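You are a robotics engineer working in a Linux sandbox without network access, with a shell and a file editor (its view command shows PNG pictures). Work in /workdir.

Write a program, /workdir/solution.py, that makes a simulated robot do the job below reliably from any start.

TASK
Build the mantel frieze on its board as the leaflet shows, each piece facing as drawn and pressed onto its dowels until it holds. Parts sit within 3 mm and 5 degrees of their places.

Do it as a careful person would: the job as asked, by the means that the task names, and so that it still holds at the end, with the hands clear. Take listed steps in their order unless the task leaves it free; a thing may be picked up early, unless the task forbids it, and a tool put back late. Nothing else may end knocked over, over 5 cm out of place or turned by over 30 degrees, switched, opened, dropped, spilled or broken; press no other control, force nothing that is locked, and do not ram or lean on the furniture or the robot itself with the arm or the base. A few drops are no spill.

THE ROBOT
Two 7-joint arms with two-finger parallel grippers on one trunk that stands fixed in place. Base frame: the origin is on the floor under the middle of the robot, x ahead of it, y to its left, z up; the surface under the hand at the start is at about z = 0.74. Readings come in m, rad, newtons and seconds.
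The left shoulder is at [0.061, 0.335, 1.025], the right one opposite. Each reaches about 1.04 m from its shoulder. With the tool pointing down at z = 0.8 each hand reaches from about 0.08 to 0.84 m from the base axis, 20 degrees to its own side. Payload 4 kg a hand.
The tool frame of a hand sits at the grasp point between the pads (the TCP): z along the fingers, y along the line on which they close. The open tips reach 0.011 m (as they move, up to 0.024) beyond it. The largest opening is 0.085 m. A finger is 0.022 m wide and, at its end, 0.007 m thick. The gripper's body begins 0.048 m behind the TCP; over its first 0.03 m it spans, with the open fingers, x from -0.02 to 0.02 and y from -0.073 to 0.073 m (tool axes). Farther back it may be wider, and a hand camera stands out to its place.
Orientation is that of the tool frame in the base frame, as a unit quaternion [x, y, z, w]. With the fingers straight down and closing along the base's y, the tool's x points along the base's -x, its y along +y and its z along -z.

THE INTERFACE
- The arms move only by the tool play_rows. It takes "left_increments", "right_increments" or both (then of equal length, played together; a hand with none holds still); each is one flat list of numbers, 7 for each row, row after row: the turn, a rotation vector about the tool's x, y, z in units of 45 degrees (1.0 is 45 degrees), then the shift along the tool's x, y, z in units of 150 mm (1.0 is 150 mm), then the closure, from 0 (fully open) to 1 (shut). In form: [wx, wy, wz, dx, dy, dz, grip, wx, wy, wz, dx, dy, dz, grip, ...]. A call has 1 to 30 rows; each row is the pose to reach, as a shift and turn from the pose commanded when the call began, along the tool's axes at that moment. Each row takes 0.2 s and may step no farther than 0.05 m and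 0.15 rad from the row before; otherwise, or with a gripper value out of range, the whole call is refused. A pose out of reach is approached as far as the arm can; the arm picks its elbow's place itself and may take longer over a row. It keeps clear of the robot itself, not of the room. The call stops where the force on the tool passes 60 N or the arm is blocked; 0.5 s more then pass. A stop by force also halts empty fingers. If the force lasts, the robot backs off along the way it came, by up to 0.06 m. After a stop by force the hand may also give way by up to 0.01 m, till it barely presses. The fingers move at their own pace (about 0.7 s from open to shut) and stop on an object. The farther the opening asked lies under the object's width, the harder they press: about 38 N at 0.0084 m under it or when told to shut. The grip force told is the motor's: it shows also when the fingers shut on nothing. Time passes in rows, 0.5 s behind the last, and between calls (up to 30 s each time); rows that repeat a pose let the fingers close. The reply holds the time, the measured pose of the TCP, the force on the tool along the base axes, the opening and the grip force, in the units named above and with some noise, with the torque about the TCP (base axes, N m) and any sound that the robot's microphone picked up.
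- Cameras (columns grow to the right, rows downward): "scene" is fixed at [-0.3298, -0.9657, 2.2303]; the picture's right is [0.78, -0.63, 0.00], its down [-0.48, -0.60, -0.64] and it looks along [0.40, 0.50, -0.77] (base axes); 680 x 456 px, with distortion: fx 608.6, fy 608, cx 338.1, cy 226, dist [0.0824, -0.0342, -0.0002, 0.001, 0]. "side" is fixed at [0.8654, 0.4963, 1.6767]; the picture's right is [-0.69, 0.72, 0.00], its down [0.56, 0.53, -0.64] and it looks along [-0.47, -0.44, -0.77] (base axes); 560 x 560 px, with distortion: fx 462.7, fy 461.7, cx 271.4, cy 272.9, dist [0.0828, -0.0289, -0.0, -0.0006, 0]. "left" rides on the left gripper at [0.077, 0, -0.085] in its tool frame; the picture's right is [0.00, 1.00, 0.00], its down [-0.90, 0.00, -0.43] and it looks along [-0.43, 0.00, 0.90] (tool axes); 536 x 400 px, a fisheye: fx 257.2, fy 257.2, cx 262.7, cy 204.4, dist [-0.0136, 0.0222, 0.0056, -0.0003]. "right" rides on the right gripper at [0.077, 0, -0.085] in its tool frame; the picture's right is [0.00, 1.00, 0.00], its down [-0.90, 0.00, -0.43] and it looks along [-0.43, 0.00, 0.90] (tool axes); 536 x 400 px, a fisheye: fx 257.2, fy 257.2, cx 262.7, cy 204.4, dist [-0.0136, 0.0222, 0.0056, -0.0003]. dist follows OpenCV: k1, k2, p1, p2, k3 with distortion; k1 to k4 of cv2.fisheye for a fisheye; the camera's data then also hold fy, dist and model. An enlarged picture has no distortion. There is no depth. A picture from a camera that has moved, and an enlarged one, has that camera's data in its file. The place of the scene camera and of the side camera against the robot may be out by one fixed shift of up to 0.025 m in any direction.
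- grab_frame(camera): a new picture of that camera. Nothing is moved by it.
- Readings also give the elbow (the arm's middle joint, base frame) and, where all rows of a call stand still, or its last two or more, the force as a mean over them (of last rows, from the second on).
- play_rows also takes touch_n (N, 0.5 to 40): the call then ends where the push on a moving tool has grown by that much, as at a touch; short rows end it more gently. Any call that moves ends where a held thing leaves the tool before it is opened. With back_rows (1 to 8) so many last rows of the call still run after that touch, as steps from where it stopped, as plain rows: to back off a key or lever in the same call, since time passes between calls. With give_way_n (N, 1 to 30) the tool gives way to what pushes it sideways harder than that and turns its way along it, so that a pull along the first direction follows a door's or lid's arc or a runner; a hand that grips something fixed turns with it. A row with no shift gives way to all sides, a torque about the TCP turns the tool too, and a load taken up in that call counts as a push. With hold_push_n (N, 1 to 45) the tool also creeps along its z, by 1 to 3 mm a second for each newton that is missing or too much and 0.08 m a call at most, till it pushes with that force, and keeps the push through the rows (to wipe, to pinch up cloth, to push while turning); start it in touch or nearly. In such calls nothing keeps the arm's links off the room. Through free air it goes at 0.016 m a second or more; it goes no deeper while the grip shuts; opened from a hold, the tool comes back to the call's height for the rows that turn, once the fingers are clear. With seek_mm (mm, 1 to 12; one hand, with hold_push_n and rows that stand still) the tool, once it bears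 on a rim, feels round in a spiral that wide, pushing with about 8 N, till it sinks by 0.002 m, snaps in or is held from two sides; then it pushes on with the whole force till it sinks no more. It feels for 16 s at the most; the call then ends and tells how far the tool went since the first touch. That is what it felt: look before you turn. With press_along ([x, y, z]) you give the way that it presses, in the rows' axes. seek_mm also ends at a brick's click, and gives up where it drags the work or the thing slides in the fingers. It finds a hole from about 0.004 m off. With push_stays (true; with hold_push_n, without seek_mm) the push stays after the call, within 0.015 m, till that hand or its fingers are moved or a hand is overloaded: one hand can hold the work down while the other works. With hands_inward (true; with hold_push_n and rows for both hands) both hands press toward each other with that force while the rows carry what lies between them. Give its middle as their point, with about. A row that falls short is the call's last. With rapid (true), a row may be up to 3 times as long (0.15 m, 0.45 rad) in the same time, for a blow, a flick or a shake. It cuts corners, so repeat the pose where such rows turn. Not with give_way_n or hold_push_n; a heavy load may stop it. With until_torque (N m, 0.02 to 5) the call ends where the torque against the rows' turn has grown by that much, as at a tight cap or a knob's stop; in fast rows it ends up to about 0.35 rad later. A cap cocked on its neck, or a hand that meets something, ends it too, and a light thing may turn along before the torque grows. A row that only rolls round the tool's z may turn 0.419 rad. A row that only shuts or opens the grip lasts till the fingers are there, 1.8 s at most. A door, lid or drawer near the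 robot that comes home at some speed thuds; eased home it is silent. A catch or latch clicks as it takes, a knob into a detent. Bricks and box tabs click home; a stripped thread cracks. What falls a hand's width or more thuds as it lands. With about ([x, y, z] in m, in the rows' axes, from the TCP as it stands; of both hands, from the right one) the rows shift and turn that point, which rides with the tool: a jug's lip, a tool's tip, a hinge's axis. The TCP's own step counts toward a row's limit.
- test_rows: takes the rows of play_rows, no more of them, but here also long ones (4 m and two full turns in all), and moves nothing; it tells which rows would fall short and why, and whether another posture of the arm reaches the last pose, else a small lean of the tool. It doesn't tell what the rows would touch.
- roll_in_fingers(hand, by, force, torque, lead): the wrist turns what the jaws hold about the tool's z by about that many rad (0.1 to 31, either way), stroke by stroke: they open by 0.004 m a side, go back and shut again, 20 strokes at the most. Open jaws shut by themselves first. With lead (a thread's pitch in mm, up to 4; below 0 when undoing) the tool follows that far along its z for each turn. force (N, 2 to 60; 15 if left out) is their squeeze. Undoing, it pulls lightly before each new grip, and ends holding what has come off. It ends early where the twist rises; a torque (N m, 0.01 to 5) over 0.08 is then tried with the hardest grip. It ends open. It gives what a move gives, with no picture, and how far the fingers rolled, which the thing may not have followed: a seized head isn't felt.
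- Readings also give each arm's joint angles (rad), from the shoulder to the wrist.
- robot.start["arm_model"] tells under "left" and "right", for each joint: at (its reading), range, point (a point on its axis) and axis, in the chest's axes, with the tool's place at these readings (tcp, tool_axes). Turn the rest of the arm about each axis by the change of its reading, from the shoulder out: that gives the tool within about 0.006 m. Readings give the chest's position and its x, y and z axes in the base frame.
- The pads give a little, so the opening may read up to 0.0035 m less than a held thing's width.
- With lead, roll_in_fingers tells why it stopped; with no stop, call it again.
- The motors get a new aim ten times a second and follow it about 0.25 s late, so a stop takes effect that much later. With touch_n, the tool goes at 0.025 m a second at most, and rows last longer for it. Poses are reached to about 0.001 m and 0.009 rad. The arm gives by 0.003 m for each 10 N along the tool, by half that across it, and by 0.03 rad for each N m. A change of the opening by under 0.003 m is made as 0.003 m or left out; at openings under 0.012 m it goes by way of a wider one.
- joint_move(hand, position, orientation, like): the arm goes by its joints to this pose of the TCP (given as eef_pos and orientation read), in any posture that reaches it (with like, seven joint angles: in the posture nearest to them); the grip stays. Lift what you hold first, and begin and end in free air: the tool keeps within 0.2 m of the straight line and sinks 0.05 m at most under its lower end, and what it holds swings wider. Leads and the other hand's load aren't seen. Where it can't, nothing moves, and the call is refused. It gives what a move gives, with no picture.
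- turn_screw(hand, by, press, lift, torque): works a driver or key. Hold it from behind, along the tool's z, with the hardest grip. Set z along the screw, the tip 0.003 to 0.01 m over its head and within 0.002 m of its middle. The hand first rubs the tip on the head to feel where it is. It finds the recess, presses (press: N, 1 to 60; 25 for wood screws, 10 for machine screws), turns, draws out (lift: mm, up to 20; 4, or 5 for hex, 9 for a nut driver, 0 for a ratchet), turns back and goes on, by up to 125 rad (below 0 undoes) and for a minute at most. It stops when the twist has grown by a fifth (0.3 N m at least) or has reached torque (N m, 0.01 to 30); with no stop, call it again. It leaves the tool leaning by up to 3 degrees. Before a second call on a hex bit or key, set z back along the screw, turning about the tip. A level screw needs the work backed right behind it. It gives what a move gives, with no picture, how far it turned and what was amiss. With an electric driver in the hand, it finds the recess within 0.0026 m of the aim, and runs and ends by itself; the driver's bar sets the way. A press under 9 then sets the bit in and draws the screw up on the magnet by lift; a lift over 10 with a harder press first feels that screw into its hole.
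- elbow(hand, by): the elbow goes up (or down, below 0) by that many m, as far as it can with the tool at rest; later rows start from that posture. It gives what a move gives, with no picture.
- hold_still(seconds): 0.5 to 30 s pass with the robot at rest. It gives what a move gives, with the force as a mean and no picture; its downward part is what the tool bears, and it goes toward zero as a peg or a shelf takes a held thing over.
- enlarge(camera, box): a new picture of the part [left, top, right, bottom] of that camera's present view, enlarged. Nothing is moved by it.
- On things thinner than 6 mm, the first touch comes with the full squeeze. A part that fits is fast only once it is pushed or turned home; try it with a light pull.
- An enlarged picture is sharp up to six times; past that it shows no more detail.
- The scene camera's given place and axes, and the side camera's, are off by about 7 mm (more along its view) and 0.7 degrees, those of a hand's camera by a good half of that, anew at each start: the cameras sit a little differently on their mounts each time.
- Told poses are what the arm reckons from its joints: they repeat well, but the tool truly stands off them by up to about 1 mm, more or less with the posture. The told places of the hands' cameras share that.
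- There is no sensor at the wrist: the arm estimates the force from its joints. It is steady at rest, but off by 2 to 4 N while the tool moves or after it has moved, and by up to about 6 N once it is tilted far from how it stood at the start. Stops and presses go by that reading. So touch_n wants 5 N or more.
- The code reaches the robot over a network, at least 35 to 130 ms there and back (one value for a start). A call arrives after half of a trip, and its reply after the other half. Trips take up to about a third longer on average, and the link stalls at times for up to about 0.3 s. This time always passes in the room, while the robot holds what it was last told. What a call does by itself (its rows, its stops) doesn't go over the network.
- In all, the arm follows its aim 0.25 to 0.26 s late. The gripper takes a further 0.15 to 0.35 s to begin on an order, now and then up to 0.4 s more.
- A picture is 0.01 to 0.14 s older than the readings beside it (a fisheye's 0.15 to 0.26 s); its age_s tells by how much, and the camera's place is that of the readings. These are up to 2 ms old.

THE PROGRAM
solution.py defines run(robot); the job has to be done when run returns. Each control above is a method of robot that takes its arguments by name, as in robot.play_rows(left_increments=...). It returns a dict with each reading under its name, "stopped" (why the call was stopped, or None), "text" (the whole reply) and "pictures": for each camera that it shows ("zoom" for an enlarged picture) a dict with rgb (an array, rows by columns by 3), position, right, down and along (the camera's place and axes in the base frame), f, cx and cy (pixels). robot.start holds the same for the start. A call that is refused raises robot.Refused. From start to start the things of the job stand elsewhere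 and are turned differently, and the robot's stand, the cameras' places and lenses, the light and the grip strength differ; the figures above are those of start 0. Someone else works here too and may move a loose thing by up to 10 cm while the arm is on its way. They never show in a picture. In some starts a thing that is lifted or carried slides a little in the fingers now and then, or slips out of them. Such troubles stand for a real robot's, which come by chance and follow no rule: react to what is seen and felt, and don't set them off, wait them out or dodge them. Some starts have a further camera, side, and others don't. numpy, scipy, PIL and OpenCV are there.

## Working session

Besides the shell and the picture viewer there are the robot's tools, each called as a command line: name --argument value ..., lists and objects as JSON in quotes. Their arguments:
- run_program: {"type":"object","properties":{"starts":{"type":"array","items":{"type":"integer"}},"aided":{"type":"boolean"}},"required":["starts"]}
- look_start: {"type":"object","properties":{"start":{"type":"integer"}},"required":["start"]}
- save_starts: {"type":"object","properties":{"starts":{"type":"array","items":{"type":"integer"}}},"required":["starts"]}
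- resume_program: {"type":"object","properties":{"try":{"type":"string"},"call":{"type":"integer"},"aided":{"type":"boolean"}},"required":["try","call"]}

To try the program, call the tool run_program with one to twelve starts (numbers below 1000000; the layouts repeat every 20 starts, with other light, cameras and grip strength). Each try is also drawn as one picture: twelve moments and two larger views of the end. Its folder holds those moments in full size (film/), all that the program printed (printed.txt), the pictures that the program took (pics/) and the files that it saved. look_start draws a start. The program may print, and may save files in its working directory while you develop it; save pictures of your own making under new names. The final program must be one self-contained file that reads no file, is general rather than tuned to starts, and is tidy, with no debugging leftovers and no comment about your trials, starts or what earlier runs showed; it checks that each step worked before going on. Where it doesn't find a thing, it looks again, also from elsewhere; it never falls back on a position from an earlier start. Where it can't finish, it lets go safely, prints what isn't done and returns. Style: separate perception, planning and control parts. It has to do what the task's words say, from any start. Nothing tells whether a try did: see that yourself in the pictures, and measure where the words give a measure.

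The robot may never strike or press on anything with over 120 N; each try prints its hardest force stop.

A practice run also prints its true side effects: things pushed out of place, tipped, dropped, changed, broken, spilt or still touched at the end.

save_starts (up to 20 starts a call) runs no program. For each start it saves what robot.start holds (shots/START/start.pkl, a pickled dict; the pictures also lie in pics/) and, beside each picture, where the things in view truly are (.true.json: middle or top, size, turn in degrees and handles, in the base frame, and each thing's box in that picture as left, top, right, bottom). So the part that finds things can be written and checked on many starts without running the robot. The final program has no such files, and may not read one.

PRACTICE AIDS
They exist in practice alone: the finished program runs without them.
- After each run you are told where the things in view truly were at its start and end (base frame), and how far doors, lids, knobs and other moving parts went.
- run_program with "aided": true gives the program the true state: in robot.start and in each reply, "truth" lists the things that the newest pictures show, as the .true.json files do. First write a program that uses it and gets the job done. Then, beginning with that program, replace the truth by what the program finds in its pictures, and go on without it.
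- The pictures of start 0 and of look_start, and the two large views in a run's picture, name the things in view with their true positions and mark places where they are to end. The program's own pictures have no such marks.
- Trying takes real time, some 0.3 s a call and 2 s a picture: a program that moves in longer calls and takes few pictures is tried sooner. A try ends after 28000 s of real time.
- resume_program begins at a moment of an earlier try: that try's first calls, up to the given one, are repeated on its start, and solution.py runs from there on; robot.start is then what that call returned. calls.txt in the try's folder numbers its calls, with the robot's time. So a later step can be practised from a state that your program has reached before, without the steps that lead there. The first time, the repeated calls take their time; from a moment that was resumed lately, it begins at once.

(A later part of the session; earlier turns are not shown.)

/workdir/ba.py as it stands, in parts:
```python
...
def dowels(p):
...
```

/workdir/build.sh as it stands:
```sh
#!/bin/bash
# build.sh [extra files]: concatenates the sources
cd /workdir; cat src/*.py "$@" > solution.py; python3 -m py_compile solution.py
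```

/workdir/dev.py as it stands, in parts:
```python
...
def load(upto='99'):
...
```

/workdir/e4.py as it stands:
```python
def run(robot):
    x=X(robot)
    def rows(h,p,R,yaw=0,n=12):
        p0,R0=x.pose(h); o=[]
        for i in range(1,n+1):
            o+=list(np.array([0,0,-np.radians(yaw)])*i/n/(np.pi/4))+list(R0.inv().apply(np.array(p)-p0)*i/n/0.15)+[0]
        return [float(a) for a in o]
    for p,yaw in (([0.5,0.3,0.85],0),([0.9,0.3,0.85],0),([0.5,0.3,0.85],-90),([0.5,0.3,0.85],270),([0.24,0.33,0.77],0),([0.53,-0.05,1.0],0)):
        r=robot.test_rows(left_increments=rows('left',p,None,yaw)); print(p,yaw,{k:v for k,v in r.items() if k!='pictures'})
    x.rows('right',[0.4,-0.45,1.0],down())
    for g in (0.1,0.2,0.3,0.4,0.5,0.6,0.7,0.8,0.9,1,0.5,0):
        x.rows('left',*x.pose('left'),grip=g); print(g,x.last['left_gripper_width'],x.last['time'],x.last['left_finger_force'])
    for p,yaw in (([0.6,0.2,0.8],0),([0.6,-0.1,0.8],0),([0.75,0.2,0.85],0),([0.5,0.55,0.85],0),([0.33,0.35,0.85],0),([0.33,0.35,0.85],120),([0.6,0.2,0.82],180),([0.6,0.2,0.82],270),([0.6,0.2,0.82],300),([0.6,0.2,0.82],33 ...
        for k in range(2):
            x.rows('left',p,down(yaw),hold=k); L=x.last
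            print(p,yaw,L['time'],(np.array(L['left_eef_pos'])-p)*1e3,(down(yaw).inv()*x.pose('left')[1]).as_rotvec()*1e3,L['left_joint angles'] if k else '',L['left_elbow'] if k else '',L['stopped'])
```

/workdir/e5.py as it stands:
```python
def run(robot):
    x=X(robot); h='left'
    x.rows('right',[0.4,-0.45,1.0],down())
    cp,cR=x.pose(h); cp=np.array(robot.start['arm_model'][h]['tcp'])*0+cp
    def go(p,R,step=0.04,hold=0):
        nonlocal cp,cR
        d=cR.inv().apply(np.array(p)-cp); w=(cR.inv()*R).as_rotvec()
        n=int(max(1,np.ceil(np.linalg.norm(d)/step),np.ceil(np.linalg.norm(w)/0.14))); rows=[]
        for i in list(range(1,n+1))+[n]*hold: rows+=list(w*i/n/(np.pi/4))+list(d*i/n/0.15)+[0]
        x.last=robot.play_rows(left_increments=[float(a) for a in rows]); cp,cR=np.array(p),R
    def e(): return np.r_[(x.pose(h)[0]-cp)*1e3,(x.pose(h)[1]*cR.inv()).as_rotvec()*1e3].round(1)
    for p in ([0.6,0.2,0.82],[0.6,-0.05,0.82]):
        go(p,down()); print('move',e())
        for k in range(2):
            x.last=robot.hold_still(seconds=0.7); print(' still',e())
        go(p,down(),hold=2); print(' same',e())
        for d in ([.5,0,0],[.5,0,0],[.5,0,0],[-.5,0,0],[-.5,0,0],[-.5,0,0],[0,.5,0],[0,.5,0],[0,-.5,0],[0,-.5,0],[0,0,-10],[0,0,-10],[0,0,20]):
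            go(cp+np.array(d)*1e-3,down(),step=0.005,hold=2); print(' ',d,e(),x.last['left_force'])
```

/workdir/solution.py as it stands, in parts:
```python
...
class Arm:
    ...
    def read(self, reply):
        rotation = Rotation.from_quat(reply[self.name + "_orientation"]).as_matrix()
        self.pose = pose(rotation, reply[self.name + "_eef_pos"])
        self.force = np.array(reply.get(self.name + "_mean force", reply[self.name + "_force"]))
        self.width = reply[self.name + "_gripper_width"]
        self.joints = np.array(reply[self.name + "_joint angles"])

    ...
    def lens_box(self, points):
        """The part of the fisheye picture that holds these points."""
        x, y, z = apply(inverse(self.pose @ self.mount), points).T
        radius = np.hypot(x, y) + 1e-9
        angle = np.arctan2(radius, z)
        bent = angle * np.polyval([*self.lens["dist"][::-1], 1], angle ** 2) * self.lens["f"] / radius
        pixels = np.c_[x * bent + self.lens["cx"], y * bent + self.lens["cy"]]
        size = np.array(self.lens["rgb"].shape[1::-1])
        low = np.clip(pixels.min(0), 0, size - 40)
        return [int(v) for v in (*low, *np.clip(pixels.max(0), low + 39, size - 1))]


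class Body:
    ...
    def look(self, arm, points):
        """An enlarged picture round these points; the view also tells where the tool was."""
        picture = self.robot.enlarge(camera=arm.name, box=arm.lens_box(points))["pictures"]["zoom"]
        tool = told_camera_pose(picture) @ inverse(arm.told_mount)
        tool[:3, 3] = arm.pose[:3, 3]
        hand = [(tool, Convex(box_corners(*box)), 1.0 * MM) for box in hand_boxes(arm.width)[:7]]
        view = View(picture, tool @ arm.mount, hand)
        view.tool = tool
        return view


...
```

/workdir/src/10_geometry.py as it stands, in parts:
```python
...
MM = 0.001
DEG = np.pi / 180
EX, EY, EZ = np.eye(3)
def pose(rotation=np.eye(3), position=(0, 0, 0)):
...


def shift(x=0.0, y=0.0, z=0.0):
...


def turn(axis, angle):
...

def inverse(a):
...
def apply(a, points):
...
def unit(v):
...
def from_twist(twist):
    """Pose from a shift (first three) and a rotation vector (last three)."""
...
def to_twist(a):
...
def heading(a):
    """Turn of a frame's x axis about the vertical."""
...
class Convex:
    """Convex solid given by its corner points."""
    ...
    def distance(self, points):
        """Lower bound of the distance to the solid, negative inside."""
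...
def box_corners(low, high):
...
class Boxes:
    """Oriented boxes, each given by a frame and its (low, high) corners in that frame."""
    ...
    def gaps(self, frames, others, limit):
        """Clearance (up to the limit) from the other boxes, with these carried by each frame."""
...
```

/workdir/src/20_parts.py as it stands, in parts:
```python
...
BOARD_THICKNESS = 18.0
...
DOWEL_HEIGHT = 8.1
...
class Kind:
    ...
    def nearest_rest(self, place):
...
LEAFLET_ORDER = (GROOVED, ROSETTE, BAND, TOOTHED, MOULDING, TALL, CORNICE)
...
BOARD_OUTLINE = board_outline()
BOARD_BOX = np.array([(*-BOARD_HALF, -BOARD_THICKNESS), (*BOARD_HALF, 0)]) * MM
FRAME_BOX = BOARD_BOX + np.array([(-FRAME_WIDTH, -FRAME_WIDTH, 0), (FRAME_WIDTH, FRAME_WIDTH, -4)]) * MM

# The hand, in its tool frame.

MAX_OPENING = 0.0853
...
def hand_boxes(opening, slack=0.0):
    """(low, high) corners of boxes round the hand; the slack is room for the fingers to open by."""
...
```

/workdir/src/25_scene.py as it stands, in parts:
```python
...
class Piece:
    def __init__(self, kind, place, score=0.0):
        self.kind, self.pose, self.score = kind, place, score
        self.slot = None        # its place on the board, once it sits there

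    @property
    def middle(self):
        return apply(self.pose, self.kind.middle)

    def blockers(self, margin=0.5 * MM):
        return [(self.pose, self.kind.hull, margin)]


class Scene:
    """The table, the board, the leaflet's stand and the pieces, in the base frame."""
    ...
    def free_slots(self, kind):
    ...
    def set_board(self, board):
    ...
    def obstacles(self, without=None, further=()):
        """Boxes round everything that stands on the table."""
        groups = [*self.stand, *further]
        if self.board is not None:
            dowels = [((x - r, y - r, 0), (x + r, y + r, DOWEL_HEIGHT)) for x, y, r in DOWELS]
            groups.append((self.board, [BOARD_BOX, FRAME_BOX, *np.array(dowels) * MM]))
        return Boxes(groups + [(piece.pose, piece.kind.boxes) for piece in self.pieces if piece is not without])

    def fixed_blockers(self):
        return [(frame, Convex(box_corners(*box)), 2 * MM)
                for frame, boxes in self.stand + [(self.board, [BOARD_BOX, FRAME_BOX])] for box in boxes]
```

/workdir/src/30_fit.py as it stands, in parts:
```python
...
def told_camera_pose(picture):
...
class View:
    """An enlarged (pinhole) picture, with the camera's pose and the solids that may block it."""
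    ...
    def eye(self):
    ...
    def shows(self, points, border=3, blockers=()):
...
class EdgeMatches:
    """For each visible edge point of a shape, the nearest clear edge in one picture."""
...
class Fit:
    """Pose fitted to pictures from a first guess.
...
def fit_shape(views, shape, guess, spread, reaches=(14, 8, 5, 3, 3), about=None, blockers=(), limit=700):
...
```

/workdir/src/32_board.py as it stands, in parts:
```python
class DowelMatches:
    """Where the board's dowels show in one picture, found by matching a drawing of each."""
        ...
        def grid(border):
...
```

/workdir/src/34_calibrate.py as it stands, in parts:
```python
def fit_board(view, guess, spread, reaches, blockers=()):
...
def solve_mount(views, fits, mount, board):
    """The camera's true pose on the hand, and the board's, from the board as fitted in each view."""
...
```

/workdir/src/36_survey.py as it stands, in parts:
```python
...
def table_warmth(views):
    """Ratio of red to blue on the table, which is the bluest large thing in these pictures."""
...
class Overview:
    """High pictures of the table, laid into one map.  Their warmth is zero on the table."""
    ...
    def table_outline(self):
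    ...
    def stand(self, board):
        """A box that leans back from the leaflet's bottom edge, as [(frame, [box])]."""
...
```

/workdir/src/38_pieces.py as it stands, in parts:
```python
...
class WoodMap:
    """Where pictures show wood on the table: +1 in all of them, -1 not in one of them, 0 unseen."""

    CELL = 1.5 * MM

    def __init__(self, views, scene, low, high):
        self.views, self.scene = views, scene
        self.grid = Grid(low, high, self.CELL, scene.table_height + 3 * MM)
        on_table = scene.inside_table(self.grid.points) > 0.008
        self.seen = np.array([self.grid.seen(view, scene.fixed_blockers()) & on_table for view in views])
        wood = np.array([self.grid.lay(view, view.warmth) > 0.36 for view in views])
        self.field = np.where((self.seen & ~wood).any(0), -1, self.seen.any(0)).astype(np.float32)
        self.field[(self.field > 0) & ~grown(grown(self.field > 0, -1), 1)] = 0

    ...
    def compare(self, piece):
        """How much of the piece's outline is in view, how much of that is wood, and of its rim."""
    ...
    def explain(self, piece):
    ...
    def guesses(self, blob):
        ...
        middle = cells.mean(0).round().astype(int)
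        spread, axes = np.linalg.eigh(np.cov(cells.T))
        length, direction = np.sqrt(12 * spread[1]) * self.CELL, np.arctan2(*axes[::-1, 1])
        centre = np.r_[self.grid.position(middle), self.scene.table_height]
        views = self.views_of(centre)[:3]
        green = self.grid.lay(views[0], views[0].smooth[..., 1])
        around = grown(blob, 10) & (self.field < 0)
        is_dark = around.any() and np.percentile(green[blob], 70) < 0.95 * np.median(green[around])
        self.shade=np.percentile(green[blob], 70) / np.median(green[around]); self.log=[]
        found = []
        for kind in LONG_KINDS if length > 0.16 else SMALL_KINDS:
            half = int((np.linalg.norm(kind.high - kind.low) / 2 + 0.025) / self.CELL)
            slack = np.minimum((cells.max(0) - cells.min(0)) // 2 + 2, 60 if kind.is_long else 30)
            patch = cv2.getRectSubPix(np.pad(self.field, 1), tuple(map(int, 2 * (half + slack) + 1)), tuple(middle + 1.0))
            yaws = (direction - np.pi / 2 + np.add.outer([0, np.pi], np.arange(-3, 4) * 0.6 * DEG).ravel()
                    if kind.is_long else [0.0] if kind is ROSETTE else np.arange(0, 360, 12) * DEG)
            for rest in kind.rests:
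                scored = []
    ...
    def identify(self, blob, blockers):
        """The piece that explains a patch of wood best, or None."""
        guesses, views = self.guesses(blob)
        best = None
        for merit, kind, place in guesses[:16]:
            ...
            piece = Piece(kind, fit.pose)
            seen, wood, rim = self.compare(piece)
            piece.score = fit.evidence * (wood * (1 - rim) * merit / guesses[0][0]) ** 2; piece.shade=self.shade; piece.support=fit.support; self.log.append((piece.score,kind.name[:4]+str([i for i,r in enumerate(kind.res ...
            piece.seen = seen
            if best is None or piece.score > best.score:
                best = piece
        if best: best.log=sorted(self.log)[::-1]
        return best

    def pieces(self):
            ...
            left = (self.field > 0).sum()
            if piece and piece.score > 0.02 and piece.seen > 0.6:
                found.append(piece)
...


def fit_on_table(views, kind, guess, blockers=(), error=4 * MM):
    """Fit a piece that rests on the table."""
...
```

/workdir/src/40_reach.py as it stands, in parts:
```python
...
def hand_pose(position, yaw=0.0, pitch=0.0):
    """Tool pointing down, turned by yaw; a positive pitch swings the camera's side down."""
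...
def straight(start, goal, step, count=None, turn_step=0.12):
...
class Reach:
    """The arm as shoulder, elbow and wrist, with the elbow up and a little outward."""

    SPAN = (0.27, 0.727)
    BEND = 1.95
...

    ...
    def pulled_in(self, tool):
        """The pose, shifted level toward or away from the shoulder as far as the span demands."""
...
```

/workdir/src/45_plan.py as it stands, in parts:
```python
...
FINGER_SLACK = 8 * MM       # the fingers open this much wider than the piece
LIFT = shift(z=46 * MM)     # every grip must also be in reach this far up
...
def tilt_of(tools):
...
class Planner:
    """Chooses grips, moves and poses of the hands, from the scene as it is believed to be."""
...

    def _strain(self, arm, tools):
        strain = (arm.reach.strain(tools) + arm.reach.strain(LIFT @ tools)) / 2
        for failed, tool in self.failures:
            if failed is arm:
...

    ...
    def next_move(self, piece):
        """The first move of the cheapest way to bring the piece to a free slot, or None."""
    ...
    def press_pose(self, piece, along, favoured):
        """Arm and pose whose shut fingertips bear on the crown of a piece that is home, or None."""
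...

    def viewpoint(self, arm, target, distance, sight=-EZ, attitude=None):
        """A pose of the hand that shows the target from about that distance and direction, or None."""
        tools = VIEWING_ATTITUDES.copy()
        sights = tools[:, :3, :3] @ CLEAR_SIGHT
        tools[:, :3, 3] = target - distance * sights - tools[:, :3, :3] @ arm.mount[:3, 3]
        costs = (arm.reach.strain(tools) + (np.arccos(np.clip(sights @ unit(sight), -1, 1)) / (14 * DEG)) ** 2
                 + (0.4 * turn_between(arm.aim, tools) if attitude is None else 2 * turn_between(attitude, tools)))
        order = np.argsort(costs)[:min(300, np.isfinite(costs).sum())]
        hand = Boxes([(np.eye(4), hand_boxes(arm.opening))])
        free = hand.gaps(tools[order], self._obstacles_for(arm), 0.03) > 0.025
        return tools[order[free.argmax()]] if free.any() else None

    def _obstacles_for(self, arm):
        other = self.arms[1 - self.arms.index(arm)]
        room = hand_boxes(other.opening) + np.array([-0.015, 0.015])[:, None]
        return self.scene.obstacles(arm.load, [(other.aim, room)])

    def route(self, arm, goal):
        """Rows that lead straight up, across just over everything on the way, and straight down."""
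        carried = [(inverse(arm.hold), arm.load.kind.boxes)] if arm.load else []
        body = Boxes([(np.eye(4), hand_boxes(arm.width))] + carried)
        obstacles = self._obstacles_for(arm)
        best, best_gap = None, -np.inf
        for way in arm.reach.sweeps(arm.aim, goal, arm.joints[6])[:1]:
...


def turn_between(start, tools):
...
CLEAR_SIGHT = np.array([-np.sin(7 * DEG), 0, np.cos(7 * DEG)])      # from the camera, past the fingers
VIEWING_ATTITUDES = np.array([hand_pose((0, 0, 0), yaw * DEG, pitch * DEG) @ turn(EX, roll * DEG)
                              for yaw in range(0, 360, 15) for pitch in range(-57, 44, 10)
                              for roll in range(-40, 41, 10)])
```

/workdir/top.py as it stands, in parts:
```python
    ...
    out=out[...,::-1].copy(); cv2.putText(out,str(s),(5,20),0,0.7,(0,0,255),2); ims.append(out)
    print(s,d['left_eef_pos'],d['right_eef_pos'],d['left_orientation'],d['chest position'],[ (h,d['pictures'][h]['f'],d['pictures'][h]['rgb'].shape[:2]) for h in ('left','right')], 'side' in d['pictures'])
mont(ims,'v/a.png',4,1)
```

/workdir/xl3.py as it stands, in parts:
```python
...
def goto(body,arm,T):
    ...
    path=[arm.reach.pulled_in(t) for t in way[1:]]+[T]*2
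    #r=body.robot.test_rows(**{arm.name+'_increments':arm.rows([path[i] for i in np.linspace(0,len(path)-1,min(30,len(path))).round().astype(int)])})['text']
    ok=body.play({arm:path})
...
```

```bash
cd /workdir; python3 - <<'E'
s=open('src/38_pieces.py').read()
s=s.replace("""        self.shade=np.percentile(green[blob], 70) / np.median(green[around]); self.log=[]\n""","")
s=s.replace("""; piece.shade=self.shade; piece.support=fit.support; self.log.append((piece.score,kind.name[:4]+str([i for i,r in enumerate(kind.rests) if r is kind.nearest_rest(place)][0])))""","")
s=s.replace("""        if best: best.log=sorted(self.log)[::-1]\n""","")
s=s.replace("""            piece.seen = seen
            if best is None or piece.score > best.score:
                best = piece
""","""            if best is None or piece.score > best.score:
                best = piece
""")
s=s.replace("seen, wood, rim = self.compare(piece)\n            piece.score","_, wood, rim = self.compare(piece)\n            piece.score")
s=s.replace("if piece and piece.score > 0.02 and piece.seen > 0.6:","if piece and piece.score > 0.02 and self.compare(piece)[0] > 0.6:")
s=s.replace("""        self.seen = np.array([self.grid.seen(view, scene.fixed_blockers()) & on_table for view in views])""",
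"""        blockers = scene.fixed_blockers()
        self.seen = np.array([self.grid.seen(view, blockers) & on_table for view in views])""")
open('src/38_pieces.py','w').write(s)
s=open('src/25_scene.py').read()
s=s.replace("""        self.slot = None        # its place on the board, once it sits there
""","""        self.slot = None        # its place on the board, once it sits there
        self.holds = False      # pressed home
        self.inspected = False
""")
s=s.replace("""        groups = [*self.stand, *further]
""","""        groups = [(np.eye(4), [TRUNK_BOX]), *self.stand, *further]
""")
s=s.replace("""        return [(frame, Convex(box_corners(*box)), 2 * MM)
                for frame, boxes in self.stand + [(self.board, [BOARD_BOX, FRAME_BOX])] for box in boxes]
""","""        return [(frame, Convex(box_corners(*box)), 2 * MM)
                for frame, boxes in self.stand + [(self.board, [BOARD_BOX, FRAME_BOX])] for box in boxes
                ] + self.blockers(self.placed, 2 * MM)

    @staticmethod
    def blockers(pieces, margin=0.5 * MM):
        return [blocker for piece in pieces for blocker in piece.blockers(margin)]

    def near(self, piece, distance):
        \"\"\"The other pieces that come within about this distance of it.\"\"\"
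        return [other for other in self.pieces if other is not piece
                and min(a.kind.hull.distance(apply(inverse(a.pose), b.middle))
                        for a, b in ((piece, other), (other, piece))) < distance]
""")
open('src/25_scene.py','w').write(s)
s=open('src/20_parts.py').read()
s=s.replace("""# The hand, in its tool frame.
""","""# The robot's trunk in the base frame, and the hand in its tool frame.

TRUNK_BOX = np.array([(-0.2, -0.42, 0.0), (0.13, 0.42, 1.6)])""")
open('src/20_parts.py','w').write(s)
s=open('src/40_reach.py').read()
s=s.replace("SPAN = (0.27, 0.727)","SPAN = (0.27, 0.733)")
open('src/40_reach.py','w').write(s)
E
cat > src/39_track.py <<'E'
# ======================================================================================
# Perception, part 5: keeping the scene up to date
# ======================================================================================

FOUND = 0.4         # share of a shape's edges that a picture has to bear out


def refresh(scene, views, low, high, doubted=()):
    """Drop the loose pieces that are gone from this part of the table, add and return new ones."""
    wood = WoodMap(views, scene, low, high)
    for piece in scene.loose:
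        seen, share, _ = wood.compare(piece)
        if piece in doubted or (seen > 0.25 and share < 0.75):
            scene.pieces.remove(piece)
    for piece in scene.loose:
        wood.explain(piece)
    found = wood.pieces()
    scene.pieces += found
    return found


def track(scene, view, piece):
    """Refine the pose of a loose piece from close by; False if it is no longer there."""
    fit = fit_on_table([view], piece.kind, piece.pose, scene.blockers(scene.near(piece, 0.08)), 3 * MM)
    wood = WoodMap([view], scene, piece.middle[:2] - 0.1, piece.middle[:2] + 0.1)
    if fit.support < FOUND or wood.compare(Piece(piece.kind, fit.pose))[1] < 0.85:
        return False
    piece.pose = fit.pose
    return True


def board_in_view(scene, view, guess, focus, without=None):
    """The board's pose as this view has it, from its dowels, its edges and the pieces on it."""
    about = [piece for piece in scene.pieces if view.shows(piece.outline_points(), -40, ()).any()]
    fixed = [piece for piece in about if piece.slot is not None and piece is not without]

    def match(place, reach):
        for piece in fixed:
            piece.pose = place @ piece.slot
        blockers = scene.blockers(about, 1.0 * MM)
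        found = [DowelMatches(view, place, 0.25 * reach, blockers),
                 EdgeMatches(view, BOARD_OUTLINE, place, reach, blockers)]
        for piece in fixed:
            others = scene.blockers([other for other in about if other is not piece])
            found.append(EdgeMatches(view, piece.kind.shape, piece.pose, reach, others, 250))
            found[-1].points = apply(piece.slot, found[-1].points)
        return found

    fit = Fit(match, guess, np.repeat([1.2 * MM, 0.003], 3), (10, 5, 3), shift(*focus))
    scene.set_board(scene.board)
    return fit.pose


def locate_held(scene, views, piece, tool, search):
    """Fit a piece between the fingers; with search, also where it may have slid to."""
    blockers = scene.blockers(scene.near(piece, 0.08))
    slides = [np.eye(4)]
    if search:
        slides += [shift(x * MM, 0, z * MM) for x, z in ((0, 4), (0, 8), (0, 12), (0, -4), (4, 0), (-4, 0),
                                                         (4, 4), (-4, 4), (8, 0), (-8, 0))]
        slides += [shift(z=0.012) @ turn(EY, angle * DEG * (0.15 if piece.kind.is_long else 1)) @ shift(z=-0.012)
                   for angle in (8, -8, 16, -16)]
    spread = [3 * MM, 0.8 * MM, 3 * MM, 0.015, 0.02 if piece.kind.is_long else 0.06, 0.015]
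    fits = [fit_shape(views, piece.kind.shape, tool @ slide @ inverse(tool) @ piece.pose, spread,
                      about=tool, blockers=blockers, limit=500) for slide in slides]
    return max(fits, key=lambda fit: fit.support + 0.03 * (fit is fits[0]))
E
python3 - <<'E'
s=open('/workdir/src/25_scene.py').read()
s=s.replace("""    def blockers(self, margin=0.5 * MM):
""","""    def outline_points(self):
        return apply(self.pose, self.kind.shape.edges[::25, :3])

    def blockers(self, margin=0.5 * MM):
""")
open('/workdir/src/25_scene.py','w').write(s)
E
cat > src/60_control.py <<'E'
# ======================================================================================
# Control, part 1: the arms, through the robot's calls
# ======================================================================================

class Arm:
    """One arm: its readings, the pose it was last told to take, its camera and its load."""

    def __init__(self, name, start):
        self.name = name
        self.side = 1 if name == "left" else -1
        self.read(start)
        self.aim = self.pose
        self.opening = MAX_OPENING
        self.load, self.hold = None, None       # the piece in the fingers; the tool's pose in its frame
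        self.lens = start["pictures"][name]
        self.told_mount = inverse(self.pose) @ told_camera_pose(self.lens)
        self.mount = self.told_mount
        self.table_warmth = 0.0
        self.board = None                       # the board's pose as this arm reckons it
        self.reach = Reach(start["arm_model"][name], start)
        self.home = hand_pose((0.32, 0.58 * self.side, 1.02), np.pi)

    def read(self, reply):
        rotation = Rotation.from_quat(reply[self.name + "_orientation"]).as_matrix()
        self.pose = pose(rotation, reply[self.name + "_eef_pos"])
        self.force = np.array(reply.get(self.name + "_mean force", reply[self.name + "_force"]))
        self.width = reply[self.name + "_gripper_width"]
        self.joints = np.array(reply[self.name + "_joint angles"])

    def rows(self, poses):
        back, closure = inverse(self.aim), float(np.clip(1 - self.opening / MAX_OPENING, 0, 1))
        twists = [to_twist(back @ p) for p in poses]
        return [float(v) for t in twists for v in (*t[3:] / (np.pi / 4), *t[:3] / 0.15, closure)]

    def lens_box(self, points):
        """The part of the fisheye picture that holds these points."""
        x, y, z = apply(inverse(self.pose @ self.mount), points).T
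        radius = np.hypot(x, y) + 1e-9
        angle = np.arctan2(radius, z)
        bent = angle * np.polyval([*self.lens["dist"][::-1], 1], angle ** 2) * self.lens["f"] / radius
        pixels = np.c_[x * bent + self.lens["cx"], y * bent + self.lens["cy"]]
        size = np.array(self.lens["rgb"].shape[1::-1])
        low = np.clip(pixels.min(0), 0, size - 40)
        return [int(v) for v in (*low, *np.clip(pixels.max(0), low + 39, size - 1))]

    def blockers(self, tool, margin, count=None):
        return [(tool, Convex(box_corners(*box)), margin) for box in hand_boxes(self.width)[:count]]


class Body:
    """Both arms.  A path is a list of tool poses in the base frame, one for each row."""

    def __init__(self, robot):
        self.robot = robot
        self.arms = [Arm(name, robot.start) for name in ("left", "right")]
        self.stopped = None
        self.sounds = ""

    def other(self, arm):
        return self.arms[1 - self.arms.index(arm)]

    def play(self, arm, path, pressing=False, **options):
        """Play the path; False if the robot stopped it early."""
        for first in range(0, len(path), 20):
            part = path[first:first + 20]
            reply = self.robot.play_rows(**{arm.name + "_increments": arm.rows(part)}, **options)
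            for each in self.arms:
                each.read(reply)
            self.stopped = reply["stopped"]
            self.sounds += str(reply.get("heard", ""))
            if self.stopped:
                arm.aim = arm.pose
                return False
            miss = to_twist(inverse(part[-1]) @ arm.pose)
            if pressing:
                arm.aim = part[-1]
            else:       # the readings scatter round the true aim, so they are averaged in
                arm.aim = part[-1] @ from_twist((0.4 if np.linalg.norm(miss[:3]) < 1.5 * MM else 0.8) * miss)
        return True

    def glide(self, arm, goal, step=0.02, rest=2, **options):
        return self.play(arm, straight(arm.aim, goal, step) + [goal] * rest, **options)

    def set_fingers(self, arm, opening):
        arm.opening = min(opening, MAX_OPENING)
        self.play(arm, [arm.aim], pressing=True)

    def look(self, arm, points, margin=1.0 * MM):
        """An enlarged picture round these points; the view also tells where the tool was."""
        picture = self.robot.enlarge(camera=arm.name, box=arm.lens_box(points))["pictures"]["zoom"]
        tool, other = told_camera_pose(picture) @ inverse(arm.told_mount), self.other(arm)
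        view = View(picture, tool @ arm.mount, arm.blockers(tool, margin, 7) + other.blockers(other.pose, margin))
        view.tool = tool
        view.warmth -= arm.table_warmth
        return view


E
cat > src/70_job.py <<'E'
# ======================================================================================
# Control, part 2: moving about, and looking
# ======================================================================================

class Setback(Exception):
    """A step did not work out; the job goes on from a fresh look."""


class Scout:
    """Moves the hands through free air, and uses their cameras to learn the scene."""

    SURVEY = ((0.39, 0.47, -10), (0.70, 0.47, -18), (0.70, 0.13, -18), (0.39, 0.13, -10))     # x, y, pitch
    SURVEY_HEIGHT = 1.16
    WIDE = box_corners((-0.75, -1.0, 1), (0.75, 0.55, 1))        # in the camera's frame
    CALIBRATION = ((170, 0, 0.11), (80, -15, 0.13), (0, 0, 0.13), (0, -25, 0.03), (0, 22, 0.05))    # yaw, pitch, y

    def __init__(self, body, scene, planner):
        self.body, self.scene, self.planner = body, scene, planner

    def go(self, arm, goal):
        arrived = self.body.play(arm, self.planner.route(arm, goal) + [goal] * 2)
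        miss = to_twist(inverse(goal) @ arm.pose)
        if not arrived or np.linalg.norm(miss[:3]) > 5 * MM or np.linalg.norm(miss[3:]) > 3 * DEG:
            self.planner.failures.append((arm, goal))
            raise Setback(f"the {arm.name} hand did not get to its pose")

    def park(self, arm):
        if np.linalg.norm(arm.aim[:3, 3] - arm.home[:3, 3]) > 0.02:
            self.go(arm, arm.home)

    def make_room_for(self, arm):
        self.park(self.body.other(arm))

    def take_viewpoint(self, arms, target, distance, sight=-EZ, attitude=None):
        """Bring the camera of the arm that suits best to look at the target; returns that arm."""
        choices = [(*self.planner.viewpoint(arm, target, distance, sight, attitude), arm) for arm in arms]
        cost, tool, arm = min(choices, key=lambda choice: choice[0])
        if tool is None:
            raise Setback("no pose to look from")
        if len(arms) > 1:
            self.make_room_for(arm)
        self.go(arm, tool)
        return arm

    def survey(self, nudge):
        """Wide pictures of the whole table, as {arm: views}."""
        views = {arm: [] for arm in self.body.arms}
        for arm in self.body.arms:
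            self.make_room_for(arm)
            for x, y, pitch in self.SURVEY:
                tool = hand_pose((0, 0, 0), np.pi, pitch * DEG)
                tool[:3, 3] = np.add((x, y * arm.side, self.SURVEY_HEIGHT), nudge) - (tool @ arm.mount)[:3, 3]
                self.go(arm, arm.reach.pulled_in(tool))
                views[arm].append(self.body.look(arm, apply(arm.pose @ arm.mount, self.WIDE), 4 * MM))
            change = table_warmth(views[arm])
            arm.table_warmth += change
            for view in views[arm]:
                view.warmth -= change
        return views

    def calibrate(self, arm):
        """Find how the camera truly sits on the hand, from pictures of the board's dowels."""
        self.make_room_for(arm)
        views, fits = [], []
        for yaw, pitch, y in self.CALIBRATION:
            board = self.scene.board
            target = board[:3, 3] + EY * y * arm.side
            attitude = hand_pose((0, 0, 0), yaw * DEG * arm.side, pitch * DEG)
            self.take_viewpoint([arm], target, 0.21, attitude[:3, :3] @ CLEAR_SIGHT, attitude)
            view = self.body.look(arm, target + box_corners((-0.1, -0.1, 0), (0.1, 0.1, 0)))
            ways = [board] if fits else [board, board @ turn(EZ, np.pi)]
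            fit = max((fit_board(view, way, [0.006, 0.006, 0.005, 0.01, 0.01, 0.02], (24, 12, 5, 3)) for way in ways),
                      key=lambda fit: fit.matches[0].weights.sum())
            if len(fit.matches[0].points) >= 12:
                views.append(view)
                fits.append(fit)
                self.scene.board = fit.pose
        if len(fits) < 4:
            raise Setback("the board's dowels did not show")
        mount, board, scatter = solve_mount(views, fits, arm.mount, self.scene.board)
        if scatter > 2:
            raise Setback("the pictures of the board did not agree")
        arm.mount, arm.board = mount, board

    def take_bearings(self, nudge):
        scene, survey = self.scene, self.survey(nudge)
        views = [view for arm_views in survey.values() for view in arm_views]
        overview = Overview(views, scene.table_height)
        scene.board = overview.board()
        if scene.board is None:
            raise Setback("the board was not found")
        scene.stand = overview.stand(scene.board)
        for arm in self.body.arms[::-1]:
            self.calibrate(arm)
            for view in survey[arm]:
                view.camera = view.tool @ arm.mount
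        middle = np.mean([arm.board[:3, 3] for arm in self.body.arms], 0)
        scene.board = shift(*middle) @ turn(EZ, heading(arm.board))
        scene.table_height = middle[2] - BOARD_THICKNESS * MM
        overview = Overview(views, scene.table_height)
        scene.table_outline, scene.stand = overview.table_outline(), overview.stand(scene.board)
        refresh(scene, views, scene.table_outline.min(0), scene.table_outline.max(0))

    def survey_again(self, nudge):
        views = [view for arm_views in self.survey(nudge).values() for view in arm_views]
        outline = self.scene.table_outline
        refresh(self.scene, views, outline.min(0), outline.max(0), self.scene.loose)

    def look_around(self, point, radius=0.17, doubted=()):
        """Bring the table round this point up to date, from two sides; returns the new pieces."""
        point, views = np.r_[point[:2], self.scene.table_height], []
        for aside in (0.3, -0.3):
            arm = self.take_viewpoint(self.body.arms, point, 0.33, (0, aside, -1))
            views.append(self.body.look(arm, point + box_corners((-radius, -radius, 0), (radius, radius, 0))))
        return refresh(self.scene, views, point[:2] - radius, point[:2] + radius, doubted)

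    def inspect(self, piece):
        """Identify a piece anew from close by; returns what is found in its stead."""
        kind, middle = piece.kind, piece.middle
        corners = apply(piece.pose, box_corners(kind.low - 0.025, kind.high + 0.025))
        arm = self.take_viewpoint(self.body.arms, middle, 0.3 if kind.is_long else 0.2)
        views = [self.body.look(arm, corners)]
        if kind.is_long:
            outward = piece.pose[:3, 1] * np.sign(piece.pose[:3, 1] @ (arm.reach.shoulder - middle))
            self.take_viewpoint([arm], middle + 0.16 * outward, 0.22, -EZ - 0.9 * outward)
            views.append(self.body.look(arm, corners))
        found = refresh(self.scene, views, corners.min(0)[:2] - 0.03, corners.max(0)[:2] + 0.03, [piece])
        found = [new for new in found if np.linalg.norm(new.middle - middle) < 0.02]
        for new in found:
            new.inspected = True
        return found

    def find(self, kind, near):
        """A loose piece of this kind, just seen from close by."""
        surveys = 0
        for _ in range(20):
            loose = self.scene.loose
            candidates = ([piece for piece in loose if piece.kind is kind]
                          or [piece for piece in loose if piece.kind.is_long == kind.is_long and not piece.inspected])
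            if not candidates:
                if surveys == 2:
                    break
                surveys += 1
                self.survey_again((0.03 * surveys, 0, -0.02))
                continue
            piece = min(candidates, key=lambda piece: np.linalg.norm(piece.middle - near))
            found = self.inspect(piece)
            for new in found:
                if new.kind is kind:
                    return new
            if not found:
                self.look_around(piece.middle, 0.33 if kind.is_long else 0.17)
        return None


# ======================================================================================
# Control, part 3: handling one piece
# ======================================================================================

class Handler:
    """Picks a piece up, sets it down or onto its dowels, and presses it home."""

    HOVER = 35 * MM
    OVER_DOWELS = (DOWEL_HEIGHT + 3.0) * MM
    SEATED = 4.0 * MM           # a piece that has dropped onto its dowels stands lower than this
    HOME = 0.7 * MM             # and one that is pressed home, lower than this
    PRESS_FORCE = 42.0

    def __init__(self, body, scene, planner, scout):
        self.body, self.scene, self.planner, self.scout = body, scene, planner, scout

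    def check_load(self, arm, move):
        if arm.width < move.width - 4.5 * MM:
            raise Setback(f"the {arm.load.kind.name} slipped out of the fingers")

    def pick(self, piece, move):
        body, arm, kind = self.body, move.arm, piece.kind
        grip = inverse(piece.pose) @ move.start @ move.hold
        self.scout.make_room_for(arm)
        arm.opening = min(move.width + FINGER_SLACK, MAX_OPENING)
        self.scout.go(arm, shift(z=self.HOVER) @ piece.pose @ grip)
        view = body.look(arm, surroundings(piece))
        if not track(self.scene, view, piece):
            raise Setback(f"the {kind.name} is not where it was")
        tool = piece.pose @ grip
        body.glide(arm, shift(z=self.HOVER) @ tool, rest=0)
        body.glide(arm, tool, step=0.005, touch_n=9)
        if np.linalg.norm(arm.pose[:3, 3] - tool[:3, 3]) > 3 * MM:
            self.planner.failures.append((arm, tool))
            raise Setback(f"the fingers met something on their way to the {kind.name}")
        body.set_fingers(arm, 0.0)
        if not -3.5 * MM < arm.width - move.width < 2 * MM:
            self.planner.failures.append((arm, tool))
            raise Setback(f"the fingers did not close on the {kind.name} as they should")
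        arm.load, arm.hold = piece, move.hold
        body.glide(arm, shift(z=self.HOVER) @ arm.aim, step=0.012, rest=0)
        self.check_load(arm, move)

    def release(self, arm):
        """Open the fingers a little, and draw them up off the piece."""
        arm.load = None
        self.body.set_fingers(arm, arm.width + FINGER_SLACK)
        self.body.glide(arm, shift(z=self.HOVER) @ arm.aim, step=0.012, rest=0)

    def sight_load(self, move, at_board, observer=None, search=False):
        """Measure the load's pose, and the board's beside it; returns the pose of the tool."""
        scene, arm, piece = self.scene, move.arm, move.arm.load
        self.check_load(arm, move)
        piece.pose = arm.pose @ inverse(arm.hold)
        views = [self.body.look(arm, surroundings(piece, scene.board[2, 3] if at_board else None))]
        tool = views[0].tool
        if at_board:
            scene.set_board(board_in_view(scene, views[0], arm.board, piece.middle))
        if observer:
            end = apply(piece.pose, piece.kind.middle) + piece.pose[:3, 1] * 0.19 * np.sign(piece.pose[1, 1] * observer.side)
            view = self.body.look(observer, end + box_corners((-0.06, -0.06, -0.05), (0.06, 0.06, 0.03)))
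            view.camera = scene.board @ inverse(board_in_view(scene, view, observer.board, end)) @ view.camera
            views.append(view)
        fit = locate_held(scene, views, piece, tool, search)
        if fit.support < FOUND and not search:
            fit = locate_held(scene, views, piece, tool, True)
        if fit.support < FOUND:
            raise Setback(f"the {piece.kind.name} does not lie in the fingers as it should")
        piece.pose, arm.hold = fit.pose, inverse(fit.pose) @ tool

    def carry(self, move, goal):
        self.scout.go(move.arm, goal @ move.arm.hold)
        self.check_load(move.arm, move)

    def shift_load(self, move, goal, **options):
        """A short move that takes the load from its measured pose to the goal."""
        arm = move.arm
        before = arm.aim
        self.body.glide(arm, goal @ inverse(arm.load.pose) @ before, step=0.008, **options)
        arm.load.pose = arm.pose @ inverse(arm.hold)
        self.check_load(arm, move)

    def set_down(self, move, goal):
        arm, piece = move.arm, move.arm.load
        self.carry(move, shift(z=self.HOVER) @ goal)
        self.sight_load(move, False, search=True)
        self.shift_load(move, shift(z=self.HOVER) @ goal, rest=0)
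        self.shift_load(move, shift(z=-1 * MM) @ goal, touch_n=8)
        if piece.middle[2] - apply(goal, piece.kind.middle)[2] > 5 * MM:
            raise Setback(f"something is in the way under the {piece.kind.name}")
        piece.pose = shift(*(piece.middle - apply(goal, piece.kind.middle))[:2]) @ goal
        self.release(arm)

    def hole_offsets(self, piece, place):
        """How far the piece's holes stand from where they would be at that place, in its axes."""
        holes = np.c_[piece.kind.holes * MM, np.zeros(len(piece.kind.holes))]
        return apply(inverse(place) @ piece.pose, holes) - holes

    def insert(self, move):
        """Bring the load over its dowels by eye, and slide it onto them."""
        scene, arm, piece = self.scene, move.arm, move.arm.load
        kind, place = piece.kind, inverse(scene.board) @ move.goal
        aside = shift(x=2.5 * MM * kind.away)

        def over(height, offset=np.eye(4)):
            return scene.board @ shift(z=height) @ offset @ place

        beside = [other.kind.high[2] for other in scene.placed if abs(other.slot[0, 3] - place[0, 3]) < 0.045]
        clear = max(beside, default=DOWEL_HEIGHT * MM) + 0.014
        self.carry(move, over(clear, aside))
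        observer = self.body.other(arm) if kind.is_long else None
        if observer:
            end = apply(over(0.02), (0, 0.2 * observer.side * np.sign(move.goal[1, 1]), 0))
            self.scout.take_viewpoint([observer], end, 0.19, (0.3 * -kind.away, -0.6 * observer.side, -1))
        self.sight_load(move, True, observer, search=True)
        self.shift_load(move, over(clear, aside), rest=0)
        for _ in range(4):
            self.shift_load(move, over(self.OVER_DOWELS, aside), touch_n=10)
            self.sight_load(move, True, observer)
            for _ in range(3):
                self.shift_load(move, over(self.OVER_DOWELS))
                if not kind.is_long:
                    break
                self.sight_load(move, True, observer)
                if np.abs(self.hole_offsets(piece, over(0))[:, :2]).max() < 0.6 * MM:
                    break
            self.shift_load(move, over(-2.5 * MM), touch_n=16, pressing=True)
            self.sight_load(move, True, observer)
            offsets = np.abs(self.hole_offsets(piece, over(0))).max(0)
            arm.aim = arm.pose
            if offsets[2] < self.SEATED and offsets[:2].max() < 2 * MM:
                break
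        else:
            raise Setback(f"the {kind.name} does not go onto its dowels")
        self.body.glide(arm, shift(z=3 * MM) @ arm.aim, rest=0, pressing=True)
        piece.slot, piece.pose = move.slot, scene.board @ move.slot
        self.release(arm)

    def push(self, arm, tool):
        """Bear down at this pose with growing force; True if the piece snaps home."""
        body = self.body
        body.glide(arm, shift(z=4 * MM) @ tool)
        tare, body.sounds = arm.force, ""
        lean_on = np.array([0, 0, -3.0 * MM])
        while body.glide(arm, shift(*lean_on) @ tool, step=0.004, pressing=True) and "snap" not in body.sounds:
            force = arm.force - tare
            if force[2] > self.PRESS_FORCE or lean_on[2] < -0.04:
                break
            lean_on += np.r_[force[:2] * 0.15 * MM, -np.clip((self.PRESS_FORCE + 3 - force[2]) * 0.4, 2, 5) * MM]
        body.glide(arm, shift(z=0.012) @ tool, step=0.01, rest=1)
        return "snap" in body.sounds

    def press(self, piece, favoured):
        for along in (0.0,):
            arm, tool = self.planner.press_pose(piece, along, favoured)
            self.scout.make_room_for(arm)
            if arm.opening > 0:
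                self.body.glide(arm, self.planner.clear_above(arm), rest=0)
                self.body.set_fingers(arm, 0.0)
            self.scout.go(arm, shift(z=0.008) @ tool)
            if self.push(arm, tool):
                piece.holds = True
                return
        raise Setback(f"the {piece.kind.name} does not snap home")


def surroundings(piece, floor=None):
    """Points round a piece (round the middle of a long one) and on the level under it."""
    reach = 0.11 if piece.kind.is_long else 0.04
    low, high = np.maximum(piece.kind.low - 0.015, -reach), np.minimum(piece.kind.high + 0.015, reach + 0.015)
    points = apply(piece.pose, box_corners(low, high))
    if floor is None:
        return points
    return np.vstack([points, np.r_[piece.middle[:2], floor] + box_corners((-0.05, -0.05, 0), (0.05, 0.05, 0))])


# ======================================================================================
# The job
# ======================================================================================

class Job:
    def __init__(self, robot):
        self.body, self.scene = Body(robot), Scene()
        self.planner = Planner(self.scene, self.body.arms)
        self.scout = Scout(self.body, self.scene, self.planner)
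        self.handler = Handler(self.body, self.scene, self.planner, self.scout)
        self.focus = np.array([0.5, 0.0, 0.75])     # where the work last was

    def fit_one(self, kind):
        piece = self.scout.find(kind, self.focus)
        if piece is None:
            raise Setback(f"no {kind.name} is to be found")
        move = self.planner.next_move(piece)
        if move is None:
            raise Setback(f"no way to bring the {kind.name} to its place")
        self.focus = piece.middle
        self.handler.pick(piece, move)
        if move.slot is None:
            self.handler.set_down(move, move.goal)
            self.focus = piece.middle
        else:
            self.handler.insert(move)
            self.handler.press(piece, move.arm)

    def build(self):
        if self.scene.table_outline is None:
            self.scout.take_bearings((0, 0, 0))
        for kind in LEAFLET_ORDER:
            while self.scene.free_slots(kind):
                self.fit_one(kind)
        for arm in self.body.arms:
            self.scout.park(arm)


def run(robot):
    Job(robot).build()
E
python3 - <<'E'
s=open('/workdir/src/45_plan.py').read()
old=s[s.index("    def viewpoint(self"):s.index("    def _obstacles_for")]
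new='''    def viewpoint(self, arm, target, distance, sight=-EZ, attitude=None):
        """Cost and pose of a hand that sees the target from about that distance and direction."""
        tools = VIEWING_ATTITUDES.copy()
        sights = tools[:, :3, :3] @ CLEAR_SIGHT
        tools[:, :3, 3] = target - distance * sights - tools[:, :3, :3] @ arm.mount[:3, 3]
        costs = (self._strain(arm, tools, (np.eye(4),)) + 2 * np.linalg.norm(target - arm.reach.shoulder)
                 + (np.arccos(np.clip(sights @ unit(np.asarray(sight)), -1, 1)) / (14 * DEG)) ** 2
                 + (0.4 * turn_between(arm.aim, tools) if attitude is None else 2 * turn_between(attitude, tools)))
        order = np.argsort(costs)[:min(300, np.isfinite(costs).sum())]
        hand = Boxes([(np.eye(4), hand_boxes(arm.opening))])
        obstacles = self._obstacles_for(arm) if self.arms[1 - self.arms.index(arm)].load else self.scene.obstacles()
        free = order[hand.gaps(tools[order], obstacles, 0.03) > 0.025]
        return (costs[free[0]], tools[free[0]]) if len(free) else (np.inf, None)

    def clear_above(self, arm):
        """The lowest pose straight over the hand's at which the fingers can open and shut freely."""
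        hand = Boxes([(np.eye(4), [box for opening in np.linspace(0, max(arm.width, arm.opening), 5)
                                   for box in hand_boxes(opening)[:4]])])
        tools = np.array([shift(z=height) @ arm.aim for height in np.arange(0, 0.1, 0.005)])
        free = hand.gaps(tools, self.scene.obstacles(), 0.01) > 0.006
        return tools[free.argmax() if free.any() else -1]

'''
s=s.replace(old,new)
s=s.replace('''    def _strain(self, arm, tools):
        strain = (arm.reach.strain(tools) + arm.reach.strain(LIFT @ tools)) / 2
''','''    def _strain(self, arm, tools, lifts=(np.eye(4), LIFT)):
        strain = np.mean([arm.reach.strain(lift @ tools) for lift in lifts], 0)
''')
s=s.replace("body = Boxes([(np.eye(4), hand_boxes(arm.width))] + carried)","widths = (arm.width,) if arm.load else (arm.width, arm.opening)\n        body = Boxes([(np.eye(4), hand_boxes(width)) for width in widths] + carried)")
open('/workdir/src/45_plan.py','w').write(s)
E
cat > hooks.py <<'E'


# ---------------- development only ----------------
import pickle,time,os,traceback
np.set_printoptions(precision=4,suppress=True,linewidth=170)
def tw(T): return ' '.join(f'{v:.1f}' for v in to_twist(T)*[1e3,1e3,1e3,57.3,57.3,57.3])
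class Counter:
    def __init__(s,robot): s.r=robot; s.n=0; s.start=robot.start; s.Refused=robot.Refused; s.last=robot.start; s.truth=None
    def __getattr__(s,k):
        def f(**a):
            r=getattr(s.r,k)(**a); s.n+=1
            if 'time' in r and 'left_eef_pos' in r: s.last=r
            if r.get('stopped') or r.get('heard'): log('   !',k,r.get('stopped'),r.get('heard'))
            return r
        return f
T0=time.time(); ROBOT=None; VIEWS=[]
def log(*a): print(f'[{ROBOT.n} {ROBOT.last["time"]:.0f}s {time.time()-T0:.0f}]',*a,flush=True)
def hook(owner,name,after=None,before=None):
    old=owner[name] if isinstance(owner,dict) else getattr(owner,name)
    def new(*a,**k):
        if before: before(*a,**k)
        r=old(*a,**k)
        if after: after(r,*a,**k)
        return r
    owner.__setitem__(name,new) if isinstance(owner,dict) else setattr(owner,name,new)
G=globals()
def ki(k): return LEAFLET_ORDER.index(k)
def rest_i(p): return [i for i,r in enumerate(p.kind.rests) if r is p.kind.nearest_rest(p.pose)][0]
def pname(p): return f'{p.kind.name[:4]}{rest_i(p)}({p.middle[0]:.3f},{p.middle[1]:.3f},{heading(p.pose@inverse(p.kind.nearest_rest(p.pose)))/DEG:.0f}) {p.score:.2f}'
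def state(job):
    sc=job.scene
    return dict(scene=(sc.table_height,sc.table_outline,sc.board,sc.stand),focus=job.focus,
        pieces=[(ki(p.kind),p.pose,p.score,None if p.slot is None else [i for i,s in enumerate(p.kind.slots) if s is p.slot][0],p.holds,p.inspected) for p in sc.pieces],
        arms=[{k:v for k,v in a.__dict__.items() if k not in('reach','load','lens')} for a in job.body.arms])
def restore(job,st):
    sc=job.scene; sc.table_height,sc.table_outline,sc.board,sc.stand=st['scene']; job.focus=st['focus']
    for k,T,score,slot,holds,insp in st['pieces']:
        p=Piece(LEAFLET_ORDER[k],T,score); p.slot=None if slot is None else p.kind.slots[slot]; p.holds,p.inspected=holds,insp; sc.pieces.append(p)
    for a,d in zip(job.body.arms,st['arms']): a.__dict__.update(d)
def on_look(v,body,arm,*a,**k):
    v.call=ROBOT.n; VIEWS.append(dict(call=ROBOT.n,arm=arm.name,state=state(JOB),view=v,load=[JOB.scene.pieces.index(x.load) if x.load else None for x in body.arms]))
hook(Body,'look',on_look)
hook(G,'solve_mount',lambda r,views,fits,m,b: log('mount',tw(inverse(m)@r[0]),'board',tw(r[1]),f'rms {r[2]:.2f}',[len(f.matches[0].points)//2 for f in fits]))
hook(G,'refresh',lambda r,sc,*a,**k: log('refresh',[sum(p.kind is k for p in sc.loose) for k in LEAFLET_ORDER],', '.join(map(pname,r))))
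LAST={}
hook(G,'fit_on_table',lambda r,*a,**k: LAST.update(fit=r))
hook(G,'track',lambda r,sc,v,p: log('track',r,f'{LAST["fit"].support:.2f}',tw(inverse(LAST['p'])@LAST['fit'].pose)),lambda sc,v,p: LAST.update(p=p.pose))
hook(G,'board_in_view',lambda r,sc,v,guess,focus,*a,**k: LAST.update(b=LAST.get('b','')+' B '+tw(shift(*-focus)@r@inverse(guess)@shift(*focus))))
def on_held(r,sc,views,p,tool,search):
    d=inverse(sc.board)@r.pose; s=min(p.kind.slots,key=lambda s:abs(s[1,3]-d[1,3])); d=min((inverse(s)@d@y for y in p.kind.symmetries),key=lambda d:abs(heading(d)))
    log(f'  held {r.support:.2f} slide',tw(inverse(tool)@r.pose@inverse(p.pose)@tool),'| at',tw(d),'|',LAST.pop('b',''))
hook(G,'locate_held',on_held)
hook(Planner,'next_move',lambda m,pl,p: m and log(f'MOVE {p.kind.name} {m.arm.name} w{m.width*1e3:.0f} tilt {tilt_of(m.start@m.hold)/DEG:.0f}/{tilt_of(m.goal@m.hold)/DEG:.0f}', 'to',m.goal[:3,3].round(3),'slot' if m.slot is not None else 'stage'))
def on_glide(r,body,arm,goal,*a,**k):
    if k.get('pressing'): LAST['push']=LAST.get('push','')+f' {arm.pose[2,3]*1e3:.1f}:{arm.force[0]:.0f},{arm.force[1]:.0f},{arm.force[2]:.0f}'
hook(Body,'glide',on_glide)
hook(Handler,'push',lambda r,h,arm,tool: log('  push',r,arm.name,f'tilt {tilt_of(tool)/DEG:.0f} z0 {tool[2,3]*1e3:.1f}',LAST.pop('push','')))
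hook(Handler,'release',before=lambda h,arm: log('  release',LAST.pop('push','')))
hook(Handler,'pick',lambda r,h,p,m: log(f'  picked w{m.arm.width*1e3:.1f}',m.arm.force))
def checkpoint(job,kind):
    pickle.dump(state(job),open(f'state{ROBOT.n}.pkl','wb')); log('== checkpoint',kind.name)
hook(Job,'fit_one',before=checkpoint)
hook(Setback,'__init__',lambda r,s,*a: log('SETBACK',*a))
RESUME=None
def run(robot):
    global ROBOT,JOB
    ROBOT=Counter(robot)
    if RESUME:
        first=pickle.load(open(f'/workdir/runs/{RESUME[0]}/start.pkl','rb')); ROBOT.start=first; ROBOT.n=RESUME[1]
    pickle.dump(dict(ROBOT.start),open('start.pkl','wb'))
    JOB=Job(ROBOT)
    if RESUME: restore(JOB,pickle.load(open(f'/workdir/runs/{RESUME[0]}/state{RESUME[1]}.pkl','rb')))
    try: JOB.build()
    except Exception: print(traceback.format_exc()[-1500:])
    for d in VIEWS:
        v=d.pop('view'); d.update(camera=v.camera,tool=v.tool,f=v.f,cx=v.centre[0],cy=v.centre[1],jpg=cv2.imencode('.png',v.rgb)[1])
    pickle.dump(VIEWS,open('views.pkl','wb'))
    log('END',sum(p.holds for p in JOB.scene.pieces),'hold')
E
./build.sh hooks.py; grep -n "TRUNK" -B2 -A3 src/20_parts.py
```

```text
175-# The robot's trunk in the base frame, and the hand in its tool frame.
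176-
177:TRUNK_BOX = np.array([(-0.2, -0.42, 0.0), (0.13, 0.42, 1.6)])
178-MAX_OPENING = 0.0853
179-
180-
```

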